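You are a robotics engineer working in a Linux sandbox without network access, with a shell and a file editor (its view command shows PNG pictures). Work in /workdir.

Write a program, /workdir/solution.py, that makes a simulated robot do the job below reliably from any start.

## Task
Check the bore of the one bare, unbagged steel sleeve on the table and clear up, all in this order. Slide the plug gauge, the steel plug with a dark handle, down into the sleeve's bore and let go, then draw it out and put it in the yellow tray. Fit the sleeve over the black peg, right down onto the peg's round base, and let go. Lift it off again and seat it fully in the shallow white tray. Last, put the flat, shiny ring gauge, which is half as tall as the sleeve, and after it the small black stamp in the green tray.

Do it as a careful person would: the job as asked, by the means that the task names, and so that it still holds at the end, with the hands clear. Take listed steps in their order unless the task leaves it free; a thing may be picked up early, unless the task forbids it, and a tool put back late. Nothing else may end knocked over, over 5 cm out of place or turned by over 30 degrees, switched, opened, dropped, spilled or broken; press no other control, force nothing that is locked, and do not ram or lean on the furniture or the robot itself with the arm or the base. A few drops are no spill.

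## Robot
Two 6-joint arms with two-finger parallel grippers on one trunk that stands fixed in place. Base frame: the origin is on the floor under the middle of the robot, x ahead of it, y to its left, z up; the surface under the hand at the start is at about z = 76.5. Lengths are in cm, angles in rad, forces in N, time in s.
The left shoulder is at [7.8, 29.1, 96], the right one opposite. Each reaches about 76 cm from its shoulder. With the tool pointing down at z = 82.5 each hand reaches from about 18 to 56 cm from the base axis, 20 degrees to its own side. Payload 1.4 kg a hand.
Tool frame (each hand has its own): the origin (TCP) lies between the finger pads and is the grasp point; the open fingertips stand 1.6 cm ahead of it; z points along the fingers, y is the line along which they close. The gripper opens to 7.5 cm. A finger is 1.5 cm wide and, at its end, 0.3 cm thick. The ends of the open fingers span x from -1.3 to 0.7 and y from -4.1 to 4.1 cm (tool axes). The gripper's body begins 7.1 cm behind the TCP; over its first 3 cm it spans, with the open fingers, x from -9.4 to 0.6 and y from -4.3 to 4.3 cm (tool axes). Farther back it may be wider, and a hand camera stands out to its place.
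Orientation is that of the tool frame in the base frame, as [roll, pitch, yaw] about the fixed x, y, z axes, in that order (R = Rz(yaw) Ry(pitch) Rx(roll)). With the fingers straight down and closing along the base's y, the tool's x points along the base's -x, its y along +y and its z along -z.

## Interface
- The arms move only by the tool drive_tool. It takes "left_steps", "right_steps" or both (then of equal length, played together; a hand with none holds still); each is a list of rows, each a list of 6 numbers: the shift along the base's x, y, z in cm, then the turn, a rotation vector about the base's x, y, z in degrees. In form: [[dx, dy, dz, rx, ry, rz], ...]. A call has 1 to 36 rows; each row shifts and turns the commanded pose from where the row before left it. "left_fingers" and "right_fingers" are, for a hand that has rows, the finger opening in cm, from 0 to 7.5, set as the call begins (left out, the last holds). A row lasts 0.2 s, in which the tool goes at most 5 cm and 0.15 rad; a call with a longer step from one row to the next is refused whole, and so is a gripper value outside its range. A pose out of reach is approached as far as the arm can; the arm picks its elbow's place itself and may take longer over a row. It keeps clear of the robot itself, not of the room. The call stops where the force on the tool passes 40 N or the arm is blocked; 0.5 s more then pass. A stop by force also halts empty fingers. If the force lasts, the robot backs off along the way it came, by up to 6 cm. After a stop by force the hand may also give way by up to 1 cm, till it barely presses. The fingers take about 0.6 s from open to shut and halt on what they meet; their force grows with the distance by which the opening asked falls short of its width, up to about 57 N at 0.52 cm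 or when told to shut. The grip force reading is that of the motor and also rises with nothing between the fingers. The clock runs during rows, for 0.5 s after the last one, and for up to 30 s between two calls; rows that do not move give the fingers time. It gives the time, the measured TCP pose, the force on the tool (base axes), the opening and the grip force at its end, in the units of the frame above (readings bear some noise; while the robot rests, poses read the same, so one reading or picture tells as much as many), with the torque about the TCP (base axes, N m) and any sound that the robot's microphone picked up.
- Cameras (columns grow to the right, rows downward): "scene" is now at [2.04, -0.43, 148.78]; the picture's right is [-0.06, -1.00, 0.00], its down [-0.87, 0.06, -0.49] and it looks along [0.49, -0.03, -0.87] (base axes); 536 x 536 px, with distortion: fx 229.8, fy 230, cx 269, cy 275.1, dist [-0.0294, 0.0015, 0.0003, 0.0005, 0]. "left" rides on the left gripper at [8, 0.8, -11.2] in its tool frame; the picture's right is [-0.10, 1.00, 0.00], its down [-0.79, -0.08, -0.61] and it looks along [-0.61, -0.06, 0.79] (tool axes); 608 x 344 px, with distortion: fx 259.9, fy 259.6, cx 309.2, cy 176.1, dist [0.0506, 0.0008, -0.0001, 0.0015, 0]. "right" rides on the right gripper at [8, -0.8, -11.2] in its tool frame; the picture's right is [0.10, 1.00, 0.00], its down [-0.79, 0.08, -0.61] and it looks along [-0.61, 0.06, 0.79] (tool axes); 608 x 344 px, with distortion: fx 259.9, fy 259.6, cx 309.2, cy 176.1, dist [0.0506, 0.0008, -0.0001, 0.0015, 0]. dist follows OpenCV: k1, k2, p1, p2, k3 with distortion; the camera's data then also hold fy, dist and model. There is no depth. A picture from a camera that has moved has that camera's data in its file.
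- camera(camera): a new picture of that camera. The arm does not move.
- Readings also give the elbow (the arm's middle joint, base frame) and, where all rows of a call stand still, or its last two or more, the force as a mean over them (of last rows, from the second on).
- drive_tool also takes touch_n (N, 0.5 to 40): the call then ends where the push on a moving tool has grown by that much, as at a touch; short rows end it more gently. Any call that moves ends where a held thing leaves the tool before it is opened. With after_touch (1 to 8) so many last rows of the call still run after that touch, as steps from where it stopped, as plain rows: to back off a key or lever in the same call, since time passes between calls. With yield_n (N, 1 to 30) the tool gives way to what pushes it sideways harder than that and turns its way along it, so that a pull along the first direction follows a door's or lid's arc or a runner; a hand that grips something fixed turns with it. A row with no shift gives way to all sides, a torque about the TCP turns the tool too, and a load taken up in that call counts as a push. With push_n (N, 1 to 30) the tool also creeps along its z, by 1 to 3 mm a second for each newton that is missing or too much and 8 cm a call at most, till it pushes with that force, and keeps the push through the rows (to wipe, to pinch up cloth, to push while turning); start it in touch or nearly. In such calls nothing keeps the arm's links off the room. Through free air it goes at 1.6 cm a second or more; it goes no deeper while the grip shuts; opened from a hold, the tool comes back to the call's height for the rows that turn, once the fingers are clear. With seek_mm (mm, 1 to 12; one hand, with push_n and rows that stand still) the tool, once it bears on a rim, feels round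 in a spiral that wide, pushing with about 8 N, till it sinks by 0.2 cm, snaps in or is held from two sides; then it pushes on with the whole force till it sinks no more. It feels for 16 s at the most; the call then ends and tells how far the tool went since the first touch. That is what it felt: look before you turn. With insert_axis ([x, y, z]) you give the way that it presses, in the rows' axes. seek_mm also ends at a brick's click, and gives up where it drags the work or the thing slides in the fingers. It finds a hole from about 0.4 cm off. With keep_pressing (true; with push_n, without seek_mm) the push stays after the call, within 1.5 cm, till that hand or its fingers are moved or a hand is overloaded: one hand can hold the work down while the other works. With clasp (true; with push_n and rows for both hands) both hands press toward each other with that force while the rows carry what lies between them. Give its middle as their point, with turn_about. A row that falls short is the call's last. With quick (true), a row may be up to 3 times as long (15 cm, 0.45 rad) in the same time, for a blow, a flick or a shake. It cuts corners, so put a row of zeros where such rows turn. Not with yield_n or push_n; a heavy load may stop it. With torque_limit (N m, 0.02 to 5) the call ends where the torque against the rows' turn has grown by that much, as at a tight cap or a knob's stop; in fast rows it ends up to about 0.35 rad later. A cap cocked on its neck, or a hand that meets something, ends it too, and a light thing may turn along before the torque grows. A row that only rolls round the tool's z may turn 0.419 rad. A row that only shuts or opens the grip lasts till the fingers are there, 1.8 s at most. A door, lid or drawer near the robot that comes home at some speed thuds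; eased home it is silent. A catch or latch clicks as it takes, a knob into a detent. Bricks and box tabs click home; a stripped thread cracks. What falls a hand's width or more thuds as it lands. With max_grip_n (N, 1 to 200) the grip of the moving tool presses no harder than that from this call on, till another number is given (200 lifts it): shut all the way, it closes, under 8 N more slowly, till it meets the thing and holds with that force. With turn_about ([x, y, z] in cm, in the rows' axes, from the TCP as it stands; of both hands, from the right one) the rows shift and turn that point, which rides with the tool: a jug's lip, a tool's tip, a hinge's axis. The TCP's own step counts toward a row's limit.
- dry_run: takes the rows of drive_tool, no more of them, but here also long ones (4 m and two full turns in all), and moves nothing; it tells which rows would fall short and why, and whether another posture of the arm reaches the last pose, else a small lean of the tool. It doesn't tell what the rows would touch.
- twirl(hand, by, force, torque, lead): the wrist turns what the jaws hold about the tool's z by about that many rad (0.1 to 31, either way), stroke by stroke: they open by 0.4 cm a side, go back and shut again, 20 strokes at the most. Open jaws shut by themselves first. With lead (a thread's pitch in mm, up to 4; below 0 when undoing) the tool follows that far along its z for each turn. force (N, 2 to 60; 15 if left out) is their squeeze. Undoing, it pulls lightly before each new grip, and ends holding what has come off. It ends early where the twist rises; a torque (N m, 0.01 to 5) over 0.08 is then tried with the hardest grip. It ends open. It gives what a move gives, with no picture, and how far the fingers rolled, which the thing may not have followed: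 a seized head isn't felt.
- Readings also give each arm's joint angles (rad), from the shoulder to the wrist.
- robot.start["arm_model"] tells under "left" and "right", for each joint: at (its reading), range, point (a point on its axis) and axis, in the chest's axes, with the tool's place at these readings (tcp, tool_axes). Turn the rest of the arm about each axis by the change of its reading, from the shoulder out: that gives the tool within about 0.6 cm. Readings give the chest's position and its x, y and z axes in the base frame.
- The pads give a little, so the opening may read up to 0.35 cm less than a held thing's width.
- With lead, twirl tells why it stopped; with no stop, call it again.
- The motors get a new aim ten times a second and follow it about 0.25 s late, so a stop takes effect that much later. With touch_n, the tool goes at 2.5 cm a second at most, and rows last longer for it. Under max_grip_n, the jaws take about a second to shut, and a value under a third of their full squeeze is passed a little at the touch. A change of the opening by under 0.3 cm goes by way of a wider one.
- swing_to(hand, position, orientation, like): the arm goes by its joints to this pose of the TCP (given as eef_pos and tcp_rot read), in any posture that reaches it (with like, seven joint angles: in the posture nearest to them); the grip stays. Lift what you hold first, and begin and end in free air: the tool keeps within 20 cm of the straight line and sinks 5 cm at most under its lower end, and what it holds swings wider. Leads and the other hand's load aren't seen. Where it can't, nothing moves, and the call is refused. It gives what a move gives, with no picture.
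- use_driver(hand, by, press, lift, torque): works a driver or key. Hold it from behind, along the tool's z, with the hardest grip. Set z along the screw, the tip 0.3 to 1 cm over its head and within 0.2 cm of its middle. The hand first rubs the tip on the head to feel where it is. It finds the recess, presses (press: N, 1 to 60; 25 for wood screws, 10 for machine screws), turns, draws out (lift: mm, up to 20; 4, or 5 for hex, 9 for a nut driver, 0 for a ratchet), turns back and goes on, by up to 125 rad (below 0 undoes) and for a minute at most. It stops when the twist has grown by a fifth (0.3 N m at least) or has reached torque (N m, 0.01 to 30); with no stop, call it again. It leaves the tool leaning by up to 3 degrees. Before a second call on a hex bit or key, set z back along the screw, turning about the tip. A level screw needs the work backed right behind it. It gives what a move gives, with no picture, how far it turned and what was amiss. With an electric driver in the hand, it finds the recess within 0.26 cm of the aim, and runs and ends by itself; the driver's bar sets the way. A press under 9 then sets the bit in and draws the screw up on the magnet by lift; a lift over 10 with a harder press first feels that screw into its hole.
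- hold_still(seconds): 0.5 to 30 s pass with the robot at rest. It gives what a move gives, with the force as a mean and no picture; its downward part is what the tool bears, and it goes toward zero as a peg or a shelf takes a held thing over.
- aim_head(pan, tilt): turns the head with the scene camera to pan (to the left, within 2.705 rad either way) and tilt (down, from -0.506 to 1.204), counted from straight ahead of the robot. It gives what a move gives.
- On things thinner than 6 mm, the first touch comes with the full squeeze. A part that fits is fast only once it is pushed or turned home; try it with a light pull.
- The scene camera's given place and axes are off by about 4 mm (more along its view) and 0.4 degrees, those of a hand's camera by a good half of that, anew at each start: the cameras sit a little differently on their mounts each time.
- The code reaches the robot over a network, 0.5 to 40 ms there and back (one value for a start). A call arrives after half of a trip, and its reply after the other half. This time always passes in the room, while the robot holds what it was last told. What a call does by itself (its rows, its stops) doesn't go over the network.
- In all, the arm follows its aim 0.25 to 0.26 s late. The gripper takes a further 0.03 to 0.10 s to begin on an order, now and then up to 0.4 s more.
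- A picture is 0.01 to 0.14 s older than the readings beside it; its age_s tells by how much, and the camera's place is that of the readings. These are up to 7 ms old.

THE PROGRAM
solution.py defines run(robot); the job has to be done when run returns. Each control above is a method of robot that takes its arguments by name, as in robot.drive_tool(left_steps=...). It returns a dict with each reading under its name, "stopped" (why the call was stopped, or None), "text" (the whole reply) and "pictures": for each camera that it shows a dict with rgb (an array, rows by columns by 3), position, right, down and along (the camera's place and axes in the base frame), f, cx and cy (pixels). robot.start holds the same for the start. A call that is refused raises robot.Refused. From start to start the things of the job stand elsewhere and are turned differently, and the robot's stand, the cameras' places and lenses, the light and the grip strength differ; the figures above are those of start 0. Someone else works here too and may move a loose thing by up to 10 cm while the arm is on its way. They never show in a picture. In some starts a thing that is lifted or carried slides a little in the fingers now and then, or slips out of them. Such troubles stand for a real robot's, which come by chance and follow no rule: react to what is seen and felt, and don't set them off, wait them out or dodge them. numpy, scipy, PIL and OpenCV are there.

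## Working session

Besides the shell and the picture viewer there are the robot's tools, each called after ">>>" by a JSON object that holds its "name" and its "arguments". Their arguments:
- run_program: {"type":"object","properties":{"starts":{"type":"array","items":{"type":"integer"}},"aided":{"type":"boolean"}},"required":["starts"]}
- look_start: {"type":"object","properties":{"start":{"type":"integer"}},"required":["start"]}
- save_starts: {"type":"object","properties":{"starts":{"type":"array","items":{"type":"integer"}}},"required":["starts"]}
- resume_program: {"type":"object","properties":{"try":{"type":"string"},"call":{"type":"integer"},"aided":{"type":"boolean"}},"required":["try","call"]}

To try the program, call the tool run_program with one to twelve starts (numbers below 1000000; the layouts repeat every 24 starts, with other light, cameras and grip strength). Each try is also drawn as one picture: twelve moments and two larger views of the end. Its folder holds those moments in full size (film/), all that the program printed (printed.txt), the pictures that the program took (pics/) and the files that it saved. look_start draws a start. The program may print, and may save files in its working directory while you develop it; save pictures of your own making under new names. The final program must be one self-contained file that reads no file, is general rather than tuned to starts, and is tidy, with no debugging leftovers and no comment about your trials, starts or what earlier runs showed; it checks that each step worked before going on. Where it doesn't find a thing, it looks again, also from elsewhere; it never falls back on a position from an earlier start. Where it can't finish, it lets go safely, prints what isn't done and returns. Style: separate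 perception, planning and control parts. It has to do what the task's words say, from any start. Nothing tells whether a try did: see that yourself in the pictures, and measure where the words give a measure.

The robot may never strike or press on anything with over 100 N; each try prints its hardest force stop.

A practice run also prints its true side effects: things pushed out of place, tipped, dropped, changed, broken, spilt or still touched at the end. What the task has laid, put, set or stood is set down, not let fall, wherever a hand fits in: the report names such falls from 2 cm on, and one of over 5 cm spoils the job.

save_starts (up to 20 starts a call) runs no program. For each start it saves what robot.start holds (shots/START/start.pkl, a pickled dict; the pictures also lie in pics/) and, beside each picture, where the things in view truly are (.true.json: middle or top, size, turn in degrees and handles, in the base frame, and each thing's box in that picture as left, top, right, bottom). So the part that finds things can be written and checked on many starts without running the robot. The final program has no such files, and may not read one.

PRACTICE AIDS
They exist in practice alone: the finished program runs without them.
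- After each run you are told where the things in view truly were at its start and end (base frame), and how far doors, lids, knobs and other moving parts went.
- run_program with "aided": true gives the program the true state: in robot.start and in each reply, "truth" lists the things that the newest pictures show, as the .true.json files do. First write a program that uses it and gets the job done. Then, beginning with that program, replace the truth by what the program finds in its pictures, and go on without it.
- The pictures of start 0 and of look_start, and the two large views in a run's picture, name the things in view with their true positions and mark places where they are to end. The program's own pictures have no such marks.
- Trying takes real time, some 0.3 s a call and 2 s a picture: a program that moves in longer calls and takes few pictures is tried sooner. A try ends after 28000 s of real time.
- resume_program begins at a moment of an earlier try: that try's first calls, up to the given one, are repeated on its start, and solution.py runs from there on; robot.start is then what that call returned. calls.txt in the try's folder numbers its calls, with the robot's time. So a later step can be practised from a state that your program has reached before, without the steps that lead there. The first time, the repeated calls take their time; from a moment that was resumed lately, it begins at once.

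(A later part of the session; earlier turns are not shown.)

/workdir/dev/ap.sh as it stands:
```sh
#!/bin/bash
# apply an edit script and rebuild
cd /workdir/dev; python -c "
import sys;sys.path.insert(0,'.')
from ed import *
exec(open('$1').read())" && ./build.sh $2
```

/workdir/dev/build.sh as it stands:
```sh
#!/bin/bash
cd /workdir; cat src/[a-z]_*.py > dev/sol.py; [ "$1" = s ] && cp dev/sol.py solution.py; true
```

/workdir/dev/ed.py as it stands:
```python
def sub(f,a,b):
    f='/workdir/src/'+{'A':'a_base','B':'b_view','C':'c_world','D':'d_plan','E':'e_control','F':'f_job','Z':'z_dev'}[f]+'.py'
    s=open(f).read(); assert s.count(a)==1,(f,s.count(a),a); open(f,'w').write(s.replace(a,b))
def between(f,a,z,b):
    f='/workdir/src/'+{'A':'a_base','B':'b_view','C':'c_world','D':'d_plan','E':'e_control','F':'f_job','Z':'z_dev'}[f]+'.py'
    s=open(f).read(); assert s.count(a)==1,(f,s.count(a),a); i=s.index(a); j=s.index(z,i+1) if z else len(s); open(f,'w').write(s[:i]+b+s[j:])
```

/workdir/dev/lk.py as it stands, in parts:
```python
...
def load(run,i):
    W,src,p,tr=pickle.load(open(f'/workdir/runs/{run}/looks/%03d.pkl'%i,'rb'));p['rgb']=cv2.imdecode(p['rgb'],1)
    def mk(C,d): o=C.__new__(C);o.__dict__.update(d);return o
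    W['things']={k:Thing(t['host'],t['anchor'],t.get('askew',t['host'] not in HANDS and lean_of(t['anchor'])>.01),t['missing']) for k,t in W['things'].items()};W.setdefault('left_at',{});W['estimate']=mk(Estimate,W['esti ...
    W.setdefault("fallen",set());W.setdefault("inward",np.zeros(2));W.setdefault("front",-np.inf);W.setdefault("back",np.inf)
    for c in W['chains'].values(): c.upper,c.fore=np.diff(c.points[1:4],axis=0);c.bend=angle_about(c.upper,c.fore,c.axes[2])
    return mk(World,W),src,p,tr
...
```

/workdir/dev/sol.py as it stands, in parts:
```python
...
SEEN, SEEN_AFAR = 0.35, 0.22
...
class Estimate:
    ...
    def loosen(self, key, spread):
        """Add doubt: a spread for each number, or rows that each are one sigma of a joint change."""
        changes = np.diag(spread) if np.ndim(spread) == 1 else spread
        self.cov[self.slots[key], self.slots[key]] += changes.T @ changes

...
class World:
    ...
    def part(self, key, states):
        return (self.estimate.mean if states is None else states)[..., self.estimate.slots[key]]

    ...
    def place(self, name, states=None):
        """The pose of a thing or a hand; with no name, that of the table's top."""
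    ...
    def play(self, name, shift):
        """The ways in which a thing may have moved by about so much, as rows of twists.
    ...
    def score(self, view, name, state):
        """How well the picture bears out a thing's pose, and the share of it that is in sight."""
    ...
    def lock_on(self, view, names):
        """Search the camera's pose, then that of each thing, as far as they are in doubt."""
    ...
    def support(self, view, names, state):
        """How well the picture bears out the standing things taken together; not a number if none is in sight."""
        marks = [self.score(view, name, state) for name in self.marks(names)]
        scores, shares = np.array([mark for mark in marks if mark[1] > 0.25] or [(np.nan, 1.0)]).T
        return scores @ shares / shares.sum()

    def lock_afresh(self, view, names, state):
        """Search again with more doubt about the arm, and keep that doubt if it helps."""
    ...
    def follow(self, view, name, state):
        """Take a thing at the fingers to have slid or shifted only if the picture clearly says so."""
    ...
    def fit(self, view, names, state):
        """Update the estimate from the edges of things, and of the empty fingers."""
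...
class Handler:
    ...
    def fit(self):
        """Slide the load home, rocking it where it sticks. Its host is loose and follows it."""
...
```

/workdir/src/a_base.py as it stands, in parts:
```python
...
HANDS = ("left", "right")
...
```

```bash
cd /workdir; echo S2; awk -F'[][]' '$2>=226 && $2<=256 || $2>=305 && $2<=400' runs/027_start2/dev.txt | grep -vE "reach|fingers (left|right)|cost" | sed -E 's/ +/ /g' | cut -c1-190; echo S8; awk -F'[][]' '$2>=360 && $2<=410' runs/027_start8/dev.txt | grep -vE "reach|cost" | sed -E 's/ +/ /g' | cut -c1-190
```

```text
S2
[226] FOLLOW sleeve 0.29 0.68 [ 0.91 -0. 1.4 -0. -0.03 0. ]
[226] look 81 right d0.43/0.6 gre 0.47/0.5 whi 0.60/0.5 sle 0.66/0.9
[226] PRINT Trying to seat the sleeve in the white tray: the sleeve has slid in the fingers.
[227] look 82 right d0.08/0.1 gre 0.47/0.5 whi 0.63/0.5 sle 0.66/0.9
[227] seat 0.79 [-4.05 0. 0.35] 0.00
[229] look 83 right d0.13/0.1 gre 0.45/0.4 whi 0.68/0.5 sle 0.63/0.9
[231] look 84 right d0.22/0.2 gre 0.44/0.4 whi 0.76/0.6 sle 0.61/0.9
[232] look 85 right d0.02/0.1 gre 0.43/0.4 whi 0.76/0.6 sle 0.60/0.9
[234] look 86 right d0.24/0.4 gre 0.41/0.4 whi 0.63/0.6 sle 0.55/0.9
[236] look 87 right d0.11/0.2 gre 0.40/0.4 whi 0.49/0.7 sle 0.54/0.9
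[237] down 0.06 [-0.03 -0.05 -0.06 0. -0. -0. ]
[238] settle 0.26
[239] look 88 right d0.28/0.4 gre 0.40/0.3 whi 0.41/0.8 sle 0.49/0.9
[239] seated -0.03
[245] look 89 right d0.22/0.4 gre 0.47/0.5 whi 0.54/0.7 sle 0.59/1.0
[246] look 90 scene d0.00/0.0 peg 0.50/1.0 yel 0.53/0.3 gre 0.65/1.0 whi 0.57/0.9 sta 0.70/1.0 rin 0.69/1.0 sle 0.48/0.8 plu 0.48/0.6
[246] plan ring green tray left pitch 10 heading 0 w 6.20
[249] look 91 left d0.63/4.9 peg 0.44/0.5 gre 0.52/0.6 whi 0.65/0.5 rin 0.61/1.0 sle 0.42/0.9
[249] plan ring green tray left pitch 10 heading 0 w 6.20
[252] look 92 left d0.18/0.3 gre 0.50/0.3 whi 0.71/0.3 rin 0.59/1.0 sle 0.50/0.6
[254] look 93 left d0.14/0.2 gre 0.44/0.3 whi 0.76/0.3 rin 0.59/1.0
[254] DROP false ring 0.00
[305] look 113 left d0.16/0.1 peg 0.46/0.6 yel 0.58/0.6 whi 0.61/0.5 sta 0.57/1.0 plu 0.51/0.6
[307] look 114 left d0.10/0.2 peg 0.40/0.4 yel 0.51/0.4 whi 0.69/0.4 sta 0.59/1.0 plu 0.47/0.4
[307] DROP false stamp 2.63
[310] lift [-0.08 0.06 5.63 0. -0. -0. ] [0.49]
[311] look 115 left d0.06/0.2 peg 0.45/0.9 yel 0.67/0.3 whi 0.59/0.6 sta? 0.49/0.8 plu 0.57/0.3
[311] PRINT Trying to put the stamp in the green tray: the stamp does not show in the fingers.
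[312] draw 1.28 1.20
[313] draw 2.57 2.53
[314] draw 3.85 3.78
[315] draw 5.13 5.04
[316] FOLLOW stamp 0.00 0.56 [-2.52 -0.12 -3.92 -0.01 -0.23 -0.01]
[316] look 116 left d0.04/0.4 peg 0.47/0.9 whi 0.53/0.7 sta 0.58/0.8
[316] seat 0.04 [38.88 -0.83 0. ] 0.00
[318] look 117 left d0.36/1.0 yel 0.49/0.4 gre 0.37/0.4 whi 0.48/0.5 sta 0.56/0.8 sle 0.42/0.4
[320] look 118 left d0.08/0.5 peg 0.52/0.3 yel 0.42/0.4 gre 0.29/0.4 whi 0.52/0.3 sta 0.57/0.7 sle 0.40/0.4
[322] RELOCK 0.39 0.31
[322] look 119 left d0.16/0.2 peg 0.33/0.5 yel 0.36/0.4 gre? 0.16/0.5 sta 0.56/0.7 sle? 0.23/0.3
[324] RELOCK 0.40 0.35
[324] look 120 left d0.12/0.2 peg 0.38/0.5 yel 0.35/0.4 gre? 0.11/0.4 sta 0.58/0.7
[325] down 0.06 [ 0.01 0.03 -0.06 0. 0. 0. ]
[326] settle 0.03
[327] RELOCK 0.34 0.31
[327] look 121 left d0.07/0.2 peg 0.42/0.5 gre? 0.10/0.4 sta 0.57/0.7
[327] seated 0.08
[332] look 122 left d0.29/0.8 peg 0.53/1.0 yel 0.50/0.3 gre 0.59/0.5 whi 0.45/0.5 sta 0.61/1.0 sle 0.45/0.6
[333] look 123 scene d0.00/0.0 yel 0.60/1.0 whi 0.36/0.3 sta 0.50/0.9 plu 0.55/1.0
[333] plan stamp green tray left pitch 25 heading -29 w 5.16
[335] look 124 left d0.07/0.2 peg 0.51/0.9 yel 0.42/0.5 gre 0.67/0.5 whi 0.51/0.6 sta 0.57/0.9 sle 0.43/0.5
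[335] plan stamp green tray left pitch 25 heading -29 w 5.16
[337] look 125 left d0.15/0.4 peg 0.46/0.8 yel 0.35/0.3 gre? 0.25/0.4 sta 0.58/0.8
[339] FOLLOW stamp 0.50 0.56 [-0.32 0.19 -0. 0. 0. -0.02]
[339] look 126 left d0.10/0.4 peg 0.38/0.4 gre? 0.17/0.5 sta 0.57/0.9
[342] lift [ 0.03 -0.02 5.78 0. 0. -0. ] [0.5]
[343] FOLLOW stamp 0.33 0.63 [-0.29 -0.01 0.62 0.01 -0.13 0.01]
[343] look 127 left d0.23/0.4 yel 0.42/0.5 gre 0.42/0.4 whi 0.44/0.4 sta 0.63/0.8 sle? 0.20/0.4
[343] seat 0.87 [-3. 0. 0.4] 0.00
[345] look 128 left d0.22/0.5 yel 0.47/0.6 gre 0.69/0.4 sta 0.65/0.7 sle 0.46/0.5 plu 0.56/0.7
[347] look 129 left d0.18/0.4 peg 0.57/0.5 yel 0.55/0.9 gre 0.71/0.5 sta 0.65/0.8 sle 0.44/0.5 plu 0.51/0.8
[349] FOLLOW sleeve 0.43 0.49 [-0.15 -0.22 -0. 0. 0. 0. ]
[349] look 130 left d0.04/0.1 peg 0.48/1.0 yel 0.53/0.6 gre 0.72/0.6 sta 0.67/0.8 sle 0.48/0.5 plu 0.57/0.8
[351] look 131 left d0.06/0.1 peg 0.47/1.0 yel 0.60/0.5 gre 0.73/0.4 whi 0.61/0.3 sta 0.61/0.8 sle 0.52/0.4 plu 0.59/0.3
[353] look 132 left d0.07/0.1 peg 0.49/1.0 yel 0.52/0.3 gre 0.73/0.4 whi 0.53/0.6 sta 0.62/0.8 sle 0.56/0.3
[355] look 133 left d0.04/0.2 peg 0.45/0.7 gre 0.73/0.3 whi 0.51/0.8 sta 0.66/0.8
[357] look 134 left d0.09/0.3 peg 0.49/0.4 gre 0.74/0.4 whi 0.52/0.9 sta 0.69/0.8
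[358] look 135 left d0.02/0.1 peg 0.48/0.4 gre 0.72/0.4 whi 0.52/0.9 sta 0.68/0.8
[362] look 136 left d0.16/0.3 peg 0.49/0.3 gre 0.74/0.4 whi 0.51/0.9 sta 0.66/0.8 sle 0.56/0.3
[364] look 137 left d0.13/0.2 gre 0.76/0.4 whi 0.54/0.7 sta 0.65/0.8 sle 0.43/0.4
[365] down 0.22 [-0.11 -0.01 -0.22 0. 0.01 -0. ]
[366] settle 0.19
[367] look 138 left d0.06/0.1 gre 0.75/0.3 whi 0.59/0.7 sta 0.61/0.8 rin 0.81/0.3 sle 0.36/0.4
[367] seated 0.06
[372] look 139 left d0.14/0.4 peg 0.48/0.6 gre 0.71/0.6 whi 0.54/0.9 sta 0.54/1.0 sle 0.62/0.3
[374] look 140 scene d0.00/0.0 peg 0.51/1.0 yel 0.60/1.0 gre 0.64/1.0 whi 0.51/1.0 sta 0.41/0.9 rin 0.89/0.5 sle 0.70/0.9 plu 0.56/1.0
[375] look 141 scene d0.00/0.0 peg 0.51/1.0 yel 0.61/1.0 gre 0.64/1.0 whi 0.50/1.0 sta 0.41/0.9 rin 0.89/0.6 sle 0.72/0.9 plu 0.56/1.0
[375] plan sleeve white tray right pitch 40 heading 22 w 6.76
[377] look 142 right d0.35/0.5 gre 0.52/0.7 whi 0.63/0.5 sta 0.59/0.9 rin 0.77/0.9 sle? 0.15/0.9
[378] look 143 scene d0.00/0.0 yel 0.40/0.9 whi 0.56/0.7 plu 0.39/1.0
[378] finds sleeve [(0.37, 'green tray', [46.0, 14.0, 76.9], 0), (0.18, 'green tray', [50.3, 17.2, 76.9], 0), (0.18, 'green tray', [52.8, 17.6, 76.9], 0)]
[378] search sleeve True False
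[378] finds sleeve [(0.08, 'peg', [50.8, -7.8, 77.7], 0)]
[378] search sleeve True False
[378] PRINT Trying to seat the sleeve in the white tray: the sleeve is not where it was.
[382] look 144 right d0.37/0.8 peg 0.65/0.7 gre 0.44/0.5 whi 0.55/0.9 sta 0.53/0.9 sle 0.66/0.3
[382] finds sleeve [(0.51, 'white tray', [62.1, -10.4, 76.9], 0), (0.49, 'green tray', [47.0, 13.4, 76.7], 0), (0.45, 'white tray', [61.5, -10.8, 77.4], 2)]
[382] search sleeve False True
[383] look 145 scene d0.00/0.0 peg 0.50/1.0 yel 0.52/0.3 gre 0.64/1.0 whi 0.59/0.9 sta 0.42/1.0 rin 0.73/1.0 sle 0.51/0.6 plu 0.49/0.7
[383] plan sleeve white tray right pitch 35 heading 38 w 6.76
[385] look 146 right d0.12/0.2 peg 0.73/0.5 gre 0.40/0.5 whi 0.60/0.9 sta 0.68/0.7 rin 0.75/0.3 sle 0.55/1.0
[385] plan sleeve white tray right pitch 35 heading 38 w 6.76
[390] look 147 right d0.40/0.3 gre 0.37/0.4 whi 0.63/0.7 sta 0.50/0.3 sle 0.56/1.0
[395] look 148 right d0.12/0.1 peg 0.67/0.3 gre 0.39/0.4 whi 0.62/0.8 sta 0.36/0.3 sle 0.53/1.0
[400] look 149 right d0.08/0.1 gre 0.38/0.4 whi 0.61/0.7 sta 0.62/0.3 sle 0.58/1.0
S8
[361] look 139 left d0.10/0.1 peg 0.46/1.0 gre 0.51/0.5 sta 0.68/1.0
[363] look 140 left d0.09/0.2 peg 0.42/0.7 gre 0.46/0.3 sta 0.70/1.0
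[363] DROP false stamp 2.40
[364] fingers left 0.00 -> 2.42 51.90 t 506.80
[366] lift [-0.06 -0.04 5.71 -0. -0. 0. ] [0.51]
[367] look 141 left d0.10/0.2 peg 0.44/1.0 gre 0.47/0.4 whi 0.66/0.4 sta? 0.72/0.8 rin 0.80/0.6
[367] PRINT Trying to put the stamp in the green tray: the stamp does not show in the fingers.
[368] draw 1.27 1.23
[369] draw 2.53 2.53
[370] draw 3.80 3.76
[371] draw 5.06 4.98
[372] FOLLOW stamp 0.35 0.67 [ 1.21 -0.06 -3.19 -0. 0.06 -0. ]
[372] look 142 left d0.10/0.1 peg 0.40/1.0 yel 0.50/0.5 gre 0.55/0.6 whi 0.66/0.5 sta 0.72/0.8 sle? 0.31/0.3 rin 0.81/0.8
[372] seat 0.22 [28.75 29.17 0. ] 0.00
[374] look 143 left d0.07/0.3 peg 0.47/0.6 yel 0.50/0.5 gre 0.53/0.7 sta 0.66/0.8 plu 0.60/0.8 rin 0.79/1.0
[376] look 144 left d0.07/0.0 gre 0.48/0.6 sta 0.63/0.8 rin 0.80/0.9
[378] look 145 left d0.03/0.1 gre 0.52/0.4 sta 0.63/0.7
[380] look 146 left d0.04/0.1 gre 0.47/0.4 sta 0.61/0.8
[382] look 147 left d0.02/0.1 gre 0.48/0.3 sta 0.59/0.8
[384] look 148 left d0.03/0.1 gre 0.46/0.3 sta 0.58/0.8
[385] down 0.07 [-0.03 0.02 -0.07 -0. -0. 0. ]
[386] settle 0.02
[387] FOLLOW stamp 0.59 0.86 [-0.79 -0.29 -1.25 0.03 -0.32 0. ]
[387] look 149 left d0.07/0.1 gre 0.40/0.3 sta 0.84/0.7
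[387] seated 1.15
[387] PRINT Trying to put the stamp in the green tray: the stamp does not go right down.
[388] draw 1.34 1.14
[389] draw 2.67 2.50
[390] draw 4.01 3.87
[391] draw 5.35 5.18
[392] FOLLOW stamp 0.38 0.48 [-0.43 -0.03 2. 0.01 0.05 0. ]
[392] look 150 left d0.02/0.1 gre 0.52/0.4 sta 0.46/0.7
[392] seat 1.11 [-4.5 0. 0.4] 0.00
[395] look 151 left d0.14/0.6 gre 0.49/0.6 sta 0.48/0.7 rin 0.78/0.7
[397] look 152 left d0.27/1.1 peg 0.42/0.8 yel 0.51/0.6 gre 0.44/0.4 sta 0.47/0.7 plu 0.59/0.6 rin? 0.20/1.0
[399] FOLLOW stamp 0.35 0.78 [0.6 0.12 0.51 0.01 0.02 0.01]
[399] look 153 left d0.24/0.6 peg 0.46/1.0 yel 0.38/0.3 gre 0.68/0.5 whi 0.66/0.7 sta 0.66/0.8 sle 0.41/0.9 rin 0.77/0.5
[399] PRINT Trying to put the stamp in the green tray: the stamp has slid in the fingers.
[400] draw 1.18 1.06
[401] look 154 left d0.12/0.2 peg 0.45/1.0 yel 0.40/0.3 gre 0.65/0.5 whi 0.65/0.7 sta 0.63/0.8 sle 0.42/1.0 rin 0.78/0.5
[401] seat 0.25 [28.75 29.17 0. ] 0.00
[403] look 155 left d0.08/0.4 peg 0.44/1.0 yel 0.45/0.4 gre 0.67/0.5 whi 0.67/0.4 sta 0.65/0.8 rin 0.80/0.8
[405] look 156 left d0.05/0.2 peg 0.51/0.3 yel 0.43/0.3 gre 0.48/0.3 sta 0.69/0.8 plu 0.45/0.4 rin 0.80/1.0
[407] look 157 left d0.05/0.2 gre 0.48/0.3 sta 0.70/0.8 rin 0.80/0.9
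[409] look 158 left d0.13/0.3 peg 0.57/0.3 sta 0.68/0.8 rin 0.76/0.6
```

```bash
cd /workdir; echo S11; awk -F'[][]' '$2>=97 && $2<=115' runs/027_start11/dev.txt | grep -vE "reach|cost" | sed -E 's/ +/ /g' | cut -c1-190; echo S14; awk -F'[][]' '$2>=136 && $2<=190' runs/027_start14/dev.txt | grep -vE "reach|cost" | sed -E 's/ +/ /g' | cut -c1-170
```

```text
S11
[97] look 36 right d0.12/0.1 peg 0.52/1.0 whi 0.68/0.5 sta 0.68/0.3 rin 0.60/1.0 sle 0.52/0.7 plu 0.43/0.7
[97] DROP false plug 2.85
[98] fingers right 0.00 -> 2.14 55.80 t 153.30
[99] draw 1.21 1.06
[100] draw 2.42 2.21
[101] lift [ 0.08 -0.01 5.47 -0. 0. 0. ] [4.36]
[102] look 37 right d0.18/0.4 peg 0.54/1.0 gre 0.48/0.3 whi 0.62/0.9 rin 0.58/1.0 sle 0.50/0.6 plu? 0.38/0.7
[102] PRINT Trying to put the plug gauge in the yellow tray: the plug does not show in the fingers.
[103] draw 1.43 1.28
[104] draw 2.85 2.70
[105] draw 4.28 4.24
[106] draw 5.71 5.61
[107] draw 7.13 6.85
[108] look 38 right d0.12/0.3 peg 0.56/0.9 gre 0.35/0.6 whi 0.63/0.9 rin 0.63/1.0 sle 0.65/0.4 plu 0.30/0.8
[108] seat 1.07 [ 46.49 -16.87 0. ] 0.00
[110] FOLLOW plug 0.21 0.40 [ 0.76 0.12 -5.01 0. 0.28 0.02]
[110] look 39 right d0.22/0.2 peg 0.57/1.0 yel 0.64/0.3 gre 0.50/0.5 whi 0.62/0.9 rin 0.63/1.0 sle 0.60/0.6 plu 0.52/0.6
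[110] PRINT Trying to put the plug gauge in the yellow tray: the plug has slid in the fingers.
[111] look 40 right d0.01/0.0 peg 0.57/1.0 yel 0.64/0.3 gre 0.49/0.5 whi 0.63/0.9 rin 0.63/1.0 sle 0.60/0.6 plu 0.51/0.6
[111] seat 0.05 [-4.5 0. 0.4] 0.00
[113] look 41 right d0.15/0.1 peg 0.54/0.8 yel 0.64/0.4 gre 0.52/0.8 whi 0.64/0.6 sta 0.62/0.7 rin 0.64/1.0 sle 0.65/0.7 plu 0.48/0.7
[115] look 42 right d0.10/0.1 peg 0.49/0.6 yel 0.63/0.4 gre 0.53/1.0 whi 0.54/0.5 sta 0.56/1.0 rin 0.67/0.6 sle 0.71/0.6 plu 0.52/0.7
S14
[136] look 53 right d0.07/0.5 yel? 0.26/0.3 sle 0.58/1.0
[136] DROP blind sleeve 1.86
[138] fingers right 0.00 -> 6.75 53.30 t 196.10
[140] lift [ 0.09 0.01 5.73 0. -0. -0. ] [4.49]
[141] look 54 right d0.14/0.2 yel 0.42/0.4 gre? 0.25/0.4 sta 0.63/0.6 rin 0.75/0.9 sle? 0.13/0.9
[141] PRINT Trying to fit the sleeve over the peg: the sleeve does not show in the fingers.
[142] draw 1.01 0.98
[143] draw 2.02 2.01
[144] look 55 right d0.02/0.1 peg 0.58/0.3 yel 0.45/0.5 gre? 0.28/0.5 whi 0.65/0.5 sta 0.63/0.7 rin 0.74/1.0 sle? 0.67/0.9
[144] seat 0.13 [33.06 -9.2 0. ] 0.00
[146] look 56 right d0.10/0.3 peg 0.62/0.4 yel 0.54/0.4 whi 0.59/0.4 sta 0.61/0.9 rin 0.71/1.0 sle? 0.61/0.9
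[148] look 57 right d0.08/0.2 peg 0.66/0.4 yel 0.52/0.3 whi 0.59/0.5 sta 0.59/1.0 sle? 0.61/0.9
[150] look 58 right d0.14/0.3 peg 0.67/0.4 yel 0.52/0.3 whi 0.61/0.4 sta 0.56/1.0 sle? 0.60/0.9
[152] look 59 right d0.08/0.1 peg 0.69/0.4 yel 0.45/0.3 whi 0.64/0.3 sta 0.52/1.0 sle? 0.52/0.9
[154] look 60 right d0.11/0.2 peg 0.68/0.4 yel 0.44/0.3 whi 0.63/0.3 sta 0.52/1.0 sle? 0.53/0.9
[155] down 0.06 [-0. -0.02 -0.06 0. -0. -0. ]
[156] settle 0.06
[157] look 61 right d0.11/0.2 peg 0.69/0.3 whi 0.65/0.3 sta 0.50/0.9 sle? 0.53/0.9
[157] seated 0.04
[159] fingers right 7.50 -> 7.50 0.10 t 220.60
[162] look 62 right d0.06/0.1 peg 0.66/0.6 yel 0.54/0.4 gre? 0.31/0.3 whi 0.57/0.6 sta 0.61/1.0 sle 0.56/1.0
[163] look 63 scene d0.00/0.0 gre 0.61/1.0 sta 0.67/1.0 rin 0.71/1.0 sle 0.40/0.8
[163] plan sleeve peg right pitch 5 heading 38 w 6.76
[165] look 64 right d0.11/0.2 peg 0.67/0.6 yel 0.54/0.4 whi 0.55/0.5 sta 0.59/1.0 sle 0.56/1.0
[165] plan sleeve peg right pitch 5 heading 38 w 6.76
[168] look 65 right d0.13/0.2 peg 0.68/0.4 yel 0.47/0.3 sta 0.53/1.0 sle 0.59/1.0
[170] look 66 right d0.13/0.8 sta 0.47/0.8 sle 0.47/1.0
[171] fingers right 0.00 -> 6.75 52.50 t 235.10
[173] lift [-0.08 -0.1 5.32 -0.01 0. -0. ] [3.69]
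[174] FOLLOW sleeve 0.15 0.64 [0.53 0.03 2.03 0.01 0.05 0.01]
[174] look 67 right d0.10/0.6 peg 0.70/0.4 yel 0.49/0.3 whi 0.61/0.4 sta 0.59/1.0 sle 0.62/0.9
[176] look 68 right d0.07/0.1 peg 0.67/0.4 yel 0.48/0.3 whi 0.63/0.4 sta 0.55/1.0 sle 0.55/0.9
[178] look 69 right d0.12/0.1 peg 0.68/0.4 yel 0.47/0.3 whi 0.62/0.4 sta 0.54/1.0 sle 0.53/0.9
[179] down 0.08 [ 0.02 0.01 -0.08 -0. 0. -0. ]
[180] settle 0.11
[181] look 70 right d0.11/0.3 peg 0.72/0.3 whi 0.65/0.3 sta 0.49/0.9 sle 0.50/0.9
[181] seated -0.06
[183] fingers right 7.50 -> 7.50 0.10 t 250.40
[186] look 71 right d0.07/0.1 peg 0.63/0.7 yel 0.57/0.4 gre 0.42/0.3 whi 0.56/0.6 sta 0.59/1.0 sle 0.56/1.0
[186] PRINT Trying to fit the sleeve over the peg: the sleeve has slid in the fingers.
[187] look 72 scene d0.00/0.0 gre 0.61/1.0 whi 0.46/0.3 sta 0.66/1.0 rin 0.71/1.0 sle 0.38/0.8
[187] plan sleeve peg right pitch 5 heading 38 w 6.76
[189] look 73 right d0.13/0.2 peg 0.66/0.6 yel 0.54/0.4 whi 0.54/0.5 sta 0.59/1.0 sle 0.58/1.0
[189] plan sleeve peg right pitch 5 heading 38 w 6.76
```

```bash
cd /workdir; awk -F'[][]' '$2>=255 && $2<=304' runs/027_start2/dev.txt | grep -vE "reach|cost" | sed -E 's/ +/ /g' | cut -c1-210; cd dev; cat > /tmp/q.py <<'EOF'
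from lk import *
for i in list(range(89,146)):
    w,src,p,tr=load('027_start2',i); t=w.things['sleeve']
    print(i,src,t.host,t.missing,w.place('sleeve')[:3,3].round(1),end=' | ' if i%3 else '\n')
EOF
cp /tmp/q.py q.py; OMP_NUM_THREADS=1 python q.py
```

```text
[255] fingers left 0.00 -> 6.15 54.40 t 361.30
[257] ! drive_tool stopped in row 8 (left hand): the held thing left the tool; the commanded pose is now the measured one ['stopped in row 8 (left hand): the held thing left the tool; the commanded pose is now 
[257] PRINT Trying to put the ring gauge in the green tray: the ring has slipped out of the fingers.
[258] fingers left 7.50 -> 7.50 0.10 t 366.60
[262] look 94 left d0.30/1.0 peg 0.51/0.9 gre 0.56/0.7 whi 0.60/0.3 sta 0.48/0.8 rin? 0.17/1.0 sle 0.46/0.7
[262] finds ring [(0.46, None, [37.4, 29.3, 76.5], 0), (0.46, None, [37.4, 29.3, 76.5], 0), (0.18, None, [38.5, 17.7, 78.9], 58)]
[262] search ring False True
[263] look 95 scene d0.00/0.0 peg 0.51/1.0 yel 0.61/1.0 gre 0.64/1.0 whi 0.60/0.9 sta 0.72/1.0 rin 0.68/1.0 sle 0.43/1.0 plu 0.57/1.0
[263] plan ring green tray left pitch 10 heading -0 w 6.20
[265] look 96 left d0.04/0.6 peg 0.45/0.5 gre 0.52/0.6 whi 0.69/0.4 rin 0.58/1.0 sle 0.42/0.9
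[265] plan ring green tray left pitch 10 heading -0 w 6.20
[268] look 97 left d0.17/0.4 gre 0.49/0.4 whi 0.77/0.3 rin 0.57/1.0 sle 0.52/0.6
[271] look 98 left d0.13/0.1 gre 0.45/0.3 whi 0.69/0.3 rin 0.60/1.0
[272] fingers left 0.00 -> 6.13 55.20 t 386.50
[274] lift [-0.07 0.01 5.67 0. -0. -0. ] [3.2]
[275] look 99 left d0.07/0.2 peg 0.36/0.3 gre 0.48/0.5 whi 0.69/0.5 rin 0.62/0.9 sle 0.49/0.9
[275] seat 0.33 [3.2 0. 0.4] 0.00
[277] look 100 left d0.10/0.4 peg 0.48/1.0 gre 0.51/0.6 whi 0.60/0.3 sta 0.54/0.4 rin 0.55/0.9 sle? 0.52/0.5
[279] look 101 left d0.06/0.2 peg 0.55/0.6 yel 0.55/0.5 gre 0.54/0.5 sta 0.56/0.9 rin 0.57/0.9 plu 0.55/0.5
[281] look 102 left d0.07/0.3 yel 0.58/0.5 gre 0.58/0.5 sta 0.61/1.0 rin 0.66/0.9
[283] look 103 left d0.22/0.4 gre 0.56/0.6 whi 0.60/0.4 sta 0.55/0.9 rin 0.67/0.9
[285] look 104 left d0.18/0.1 peg 0.45/0.3 gre 0.53/0.8 whi 0.60/0.4 sta 0.61/0.5 rin 0.67/0.9
[287] look 105 left d0.08/0.3 peg 0.52/0.5 gre 0.71/0.6 whi 0.49/0.3 sta 0.52/0.3 rin 0.59/0.9
[288] look 106 left d0.01/0.0 peg 0.53/0.5 gre 0.72/0.6 whi 0.52/0.3 sta 0.54/0.3 rin 0.60/0.9
[290] look 107 left d0.09/0.1 peg 0.56/0.4 gre 0.70/0.7 rin 0.61/0.9
[292] look 108 left d0.04/0.2 gre 0.53/0.8 rin 0.68/0.9
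[293] down -0.05 [-0.05 -0.04 0.05 -0. 0. -0. ]
[294] settle 0.04
[295] look 109 left d0.09/0.1 gre 0.52/0.7 rin 0.68/0.9
[295] seated -0.03
[297] fingers left 7.50 -> 7.50 0.10 t 414.90
[300] look 110 left d0.20/0.3 peg 0.51/1.0 gre 0.74/0.8 whi 0.59/0.6 rin 0.75/1.0 sle? 0.41/0.6
[301] look 111 scene d0.00/0.0 peg 0.50/1.0 yel 0.60/1.0 gre 0.56/0.6 whi 0.50/1.0 sta 0.69/1.0 rin 0.68/0.7 sle? 0.44/1.0 plu 0.55/1.0
[301] finds sleeve [(0.65, 'green tray', [46.6, 15.2, 76.9], 0), (0.38, 'white tray', [62.2, -10.5, 76.9], 0), (0.22, None, [48.0, -69.2, 76.5], 0)]
[301] search sleeve False True
[301] plan stamp green tray left pitch 25 heading -75 w 5.16
[303] look 112 left d0.52/0.7 peg 0.49/0.8 yel 0.61/0.9 whi 0.53/0.8 sta 0.65/1.0 plu 0.56/0.8
[303] plan stamp green tray left pitch 25 heading -76 w 5.16
89 right white tray False [ 62.1 -10.3  76.8] | 90 scene white tray False [ 62.1 -10.4  76.9]
91 left white tray False [ 62.1 -10.4  76.9] | 92 left white tray False [ 62.1 -10.5  76.9] | 93 left white tray False [ 62.1 -10.5  76.9]
94 left white tray False [ 62.1 -10.5  76.9] | 95 scene white tray False [ 62.1 -10.4  76.9] | 96 left white tray False [ 62.1 -10.4  76.9]
97 left white tray False [ 62.1 -10.5  76.9] | 98 left white tray False [ 62.1 -10.5  76.9] | 99 left white tray False [ 62.1 -10.5  76.9]
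100 left white tray False [ 62.2 -10.4  76.9] | 101 left white tray True [ 62.2 -10.4  76.9] | 102 left white tray True [ 62.2 -10.4  76.9]
103 left white tray True [ 62.2 -10.4  76.9] | 104 left white tray True [ 62.2 -10.4  76.9] | 105 left white tray True [ 62.1 -10.4  76.9]
106 left white tray True [ 62.1 -10.4  76.9] | 107 left white tray True [ 62.1 -10.4  76.9] | 108 left white tray True [ 62.1 -10.5  76.9]
109 left white tray True [ 62.1 -10.5  76.9] | 110 left white tray True [ 62.1 -10.5  76.9] | 111 scene white tray True [ 62.1 -10.5  76.9]
112 left green tray False [46.6 15.3 76.9] | 113 left green tray False [46.6 15.3 76.9] | 114 left green tray False [46.6 15.3 76.9]
115 left green tray False [46.6 15.3 76.9] | 116 left green tray False [46.6 15.3 76.9] | 117 left green tray False [46.6 15.3 76.9]
118 left green tray False [46.4 15.2 76.9] | 119 left green tray False [46.3 15.1 76.9] | 120 left green tray False [46.3 15.1 76.9]
121 left green tray False [46.3 15.2 76.9] | 122 left green tray False [46.2 15.2 76.9] | 123 scene green tray False [46.4 15.2 76.8]
124 left green tray False [46.4 15.2 76.8] | 125 left green tray False [46.3 15.2 76.8] | 126 left green tray False [46.3 15.2 76.8]
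127 left green tray False [46.3 15.2 76.8] | 128 left green tray False [46.3 15.3 76.8] | 129 left green tray False [46.2 15.1 76.8]
130 left green tray False [46.1 15.1 76.8] | 131 left green tray False [46.4 15.3 76.8] | 132 left green tray False [46.5 15.3 76.8]
133 left green tray False [46.6 15.3 76.8] | 134 left green tray False [46.7 15.3 76.8] | 135 left green tray False [46.7 15.3 76.8]
136 left green tray False [46.7 15.3 76.8] | 137 left green tray False [46.8 15.4 76.8] | 138 left green tray False [46.7 15.4 76.7]
139 left green tray False [46.7 15.4 76.7] | 140 scene green tray False [46.8 15.4 76.7] | 141 scene green tray False [46.7 15.4 76.7]
142 right green tray False [46.8 15.3 76.7] | 143 scene green tray True [46.7 15.3 76.7] | 144 right green tray True [46.7 15.3 76.7]
145 scene white tray False [ 62.1 -10.4  76.9] | 
```

```bash
cd /workdir/dev; cat > /tmp/e2.py <<'EOF'
sub('C', "if other != name and not thing.missing and thing.host is None and not crowded:", "if other != name and not thing.missing and thing.host not in (name, *HANDS) and not crowded:")
between('C', "        state, seen = self.lock_on(view, names), []", "    # Finding things.", '''        state = self.lock_on(view, names)
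        if source in HANDS and self.support(view, names, state) < SEEN:
            state = self.lock_afresh(view, names, state)
        for name in names if source in HANDS else ():
            state = self.follow(view, name, state)
        return view, self.judge(view, names, state)

''')
sub('C', '''    def observe(self, source, picture):
''', '''    def judge(self, view, names, state):
        """Fit the things that a picture bears out and return their names; note those that clearly are gone."""
        seen, faint = [], {}
        for name in names:
            thing, (score, share) = self.things[name], self.score(view, name, state)
            enough = SEEN_AFAR if view.source in ("scene", thing.host) else SEEN
            if share > 0.18 and score > enough + 0.12 * thing.missing:
                seen.append(name)
                thing.missing = False
            else:
                state[self.estimate.slots[name]] = self.part(name, None)
                if share > 0.5 and score < 0.55 * enough and thing.host not in HANDS:
                    faint[name] = 0.55 * enough
        self.fit(view, seen, state)
        for name, least in faint.items():
            self.things[name].missing |= self.score(view, name, None)[0] < least
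        return seen

    def observe(self, source, picture):
''')
sub('C', '''        self.estimate.loosen(name, self.play(name, shift))
        return best
''', '''        self.estimate.loosen(name, self.play(name, shift))
        self.things[name].askew &= not held
        return best
''')
EOF
./ap.sh /tmp/e2.py; cat > q.py <<'EOF'
from lk import *
import glob
runs=sys.argv[1:]
for run in runs:
    n=len(glob.glob(f'/workdir/runs/{run}/looks/*.pkl')); prev=None
    for i in range(1,n+1):
        w,src,p,tr=load(run,i); m={k for k,t in w.things.items() if t.missing}
        if prev is not None and m-prev[0]:
            w0,s0,p0,_=load(run,i-1)
            for name in m-prev[0]:
                if name in w0.things and w0.things[name].host not in HANDS:
                    w0,s0,p0,_=load(run,i-1); v,seen=w0.observe(s0,p0)
                    print(run,i-1,s0,name,'dist %.0f'%np.linalg.norm(v.eye-w0.place(name)[:3,3]),'score %.2f/%.2f'%w0.score(v,name,None),'missing now:',w0.things[name].missing,flush=True)
        prev=(m,)
EOF
cd ../runs; R=$(ls -d 027_* 021_* 020_*); cd ../dev; echo $R | tr ' ' '\n' | OMP_NUM_THREADS=1 xargs -P 4 -n 4 python q.py | sort; nproc
```

```text
020_start66 51 left ring dist 16 score 0.54/1.00 missing now: False
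020_start67 45 left ring dist 18 score 0.03/1.00 missing now: True
020_start77 36 right sleeve dist 15 score 0.55/0.70 missing now: False
020_start79 59 left ring dist 18 score -0.01/1.00 missing now: True
021_start87 50 left ring dist 17 score 0.08/1.00 missing now: True
021_start88 27 right sleeve dist 16 score 0.53/1.00 missing now: False
021_start88 43 right sleeve dist 15 score 0.52/0.70 missing now: False
021_start90 47 left ring dist 15 score 0.56/1.00 missing now: False
021_start90 52 left ring dist 15 score 0.56/1.00 missing now: False
027_start2 100 left sleeve dist 55 score 0.55/0.45 missing now: False
027_start2 142 right sleeve dist 22 score 0.14/0.86 missing now: True
027_start2 57 right plug dist 25 score 0.57/1.00 missing now: False
027_start2 93 left ring dist 15 score 0.59/1.00 missing now: False
2
```

```bash
cd /workdir; grep -E "look 5[5-9] " runs/027_start2/dev.txt | sed -E 's/ +/ /g' | cut -c1-170; dev/build.sh s
```

```text
[146] look 55 right d0.10/0.3 peg 0.73/0.3 yel 0.49/0.3 gre 0.34/0.6 whi 0.56/0.3 sta 0.57/0.8 sle 0.68/0.9 plu 0.62/1.0
[148] look 56 right d0.13/0.1 peg 0.70/0.4 yel 0.41/0.6 gre 0.43/0.5 whi 0.58/0.3 sta 0.52/0.9 sle 0.68/0.9 plu 0.60/1.0
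[150] look 57 right d0.19/0.5 peg 0.52/0.4 yel? 0.28/0.5 gre 0.40/0.4 whi 0.72/0.6 sta 0.57/0.5 sle 0.60/0.9 plu? 0.57/1.0
[152] look 58 right d0.04/0.2 peg 0.49/0.4 yel? 0.27/0.4 gre 0.41/0.3 whi 0.71/0.5 sta 0.59/0.5 sle 0.54/0.9 plu? 0.56/1.0
[154] look 59 right d0.05/0.1 peg 0.50/0.3 yel? 0.24/0.4 gre 0.37/0.3 whi 0.71/0.4 sta 0.61/0.4 sle 0.57/0.9 plu? 0.60/0.9
```

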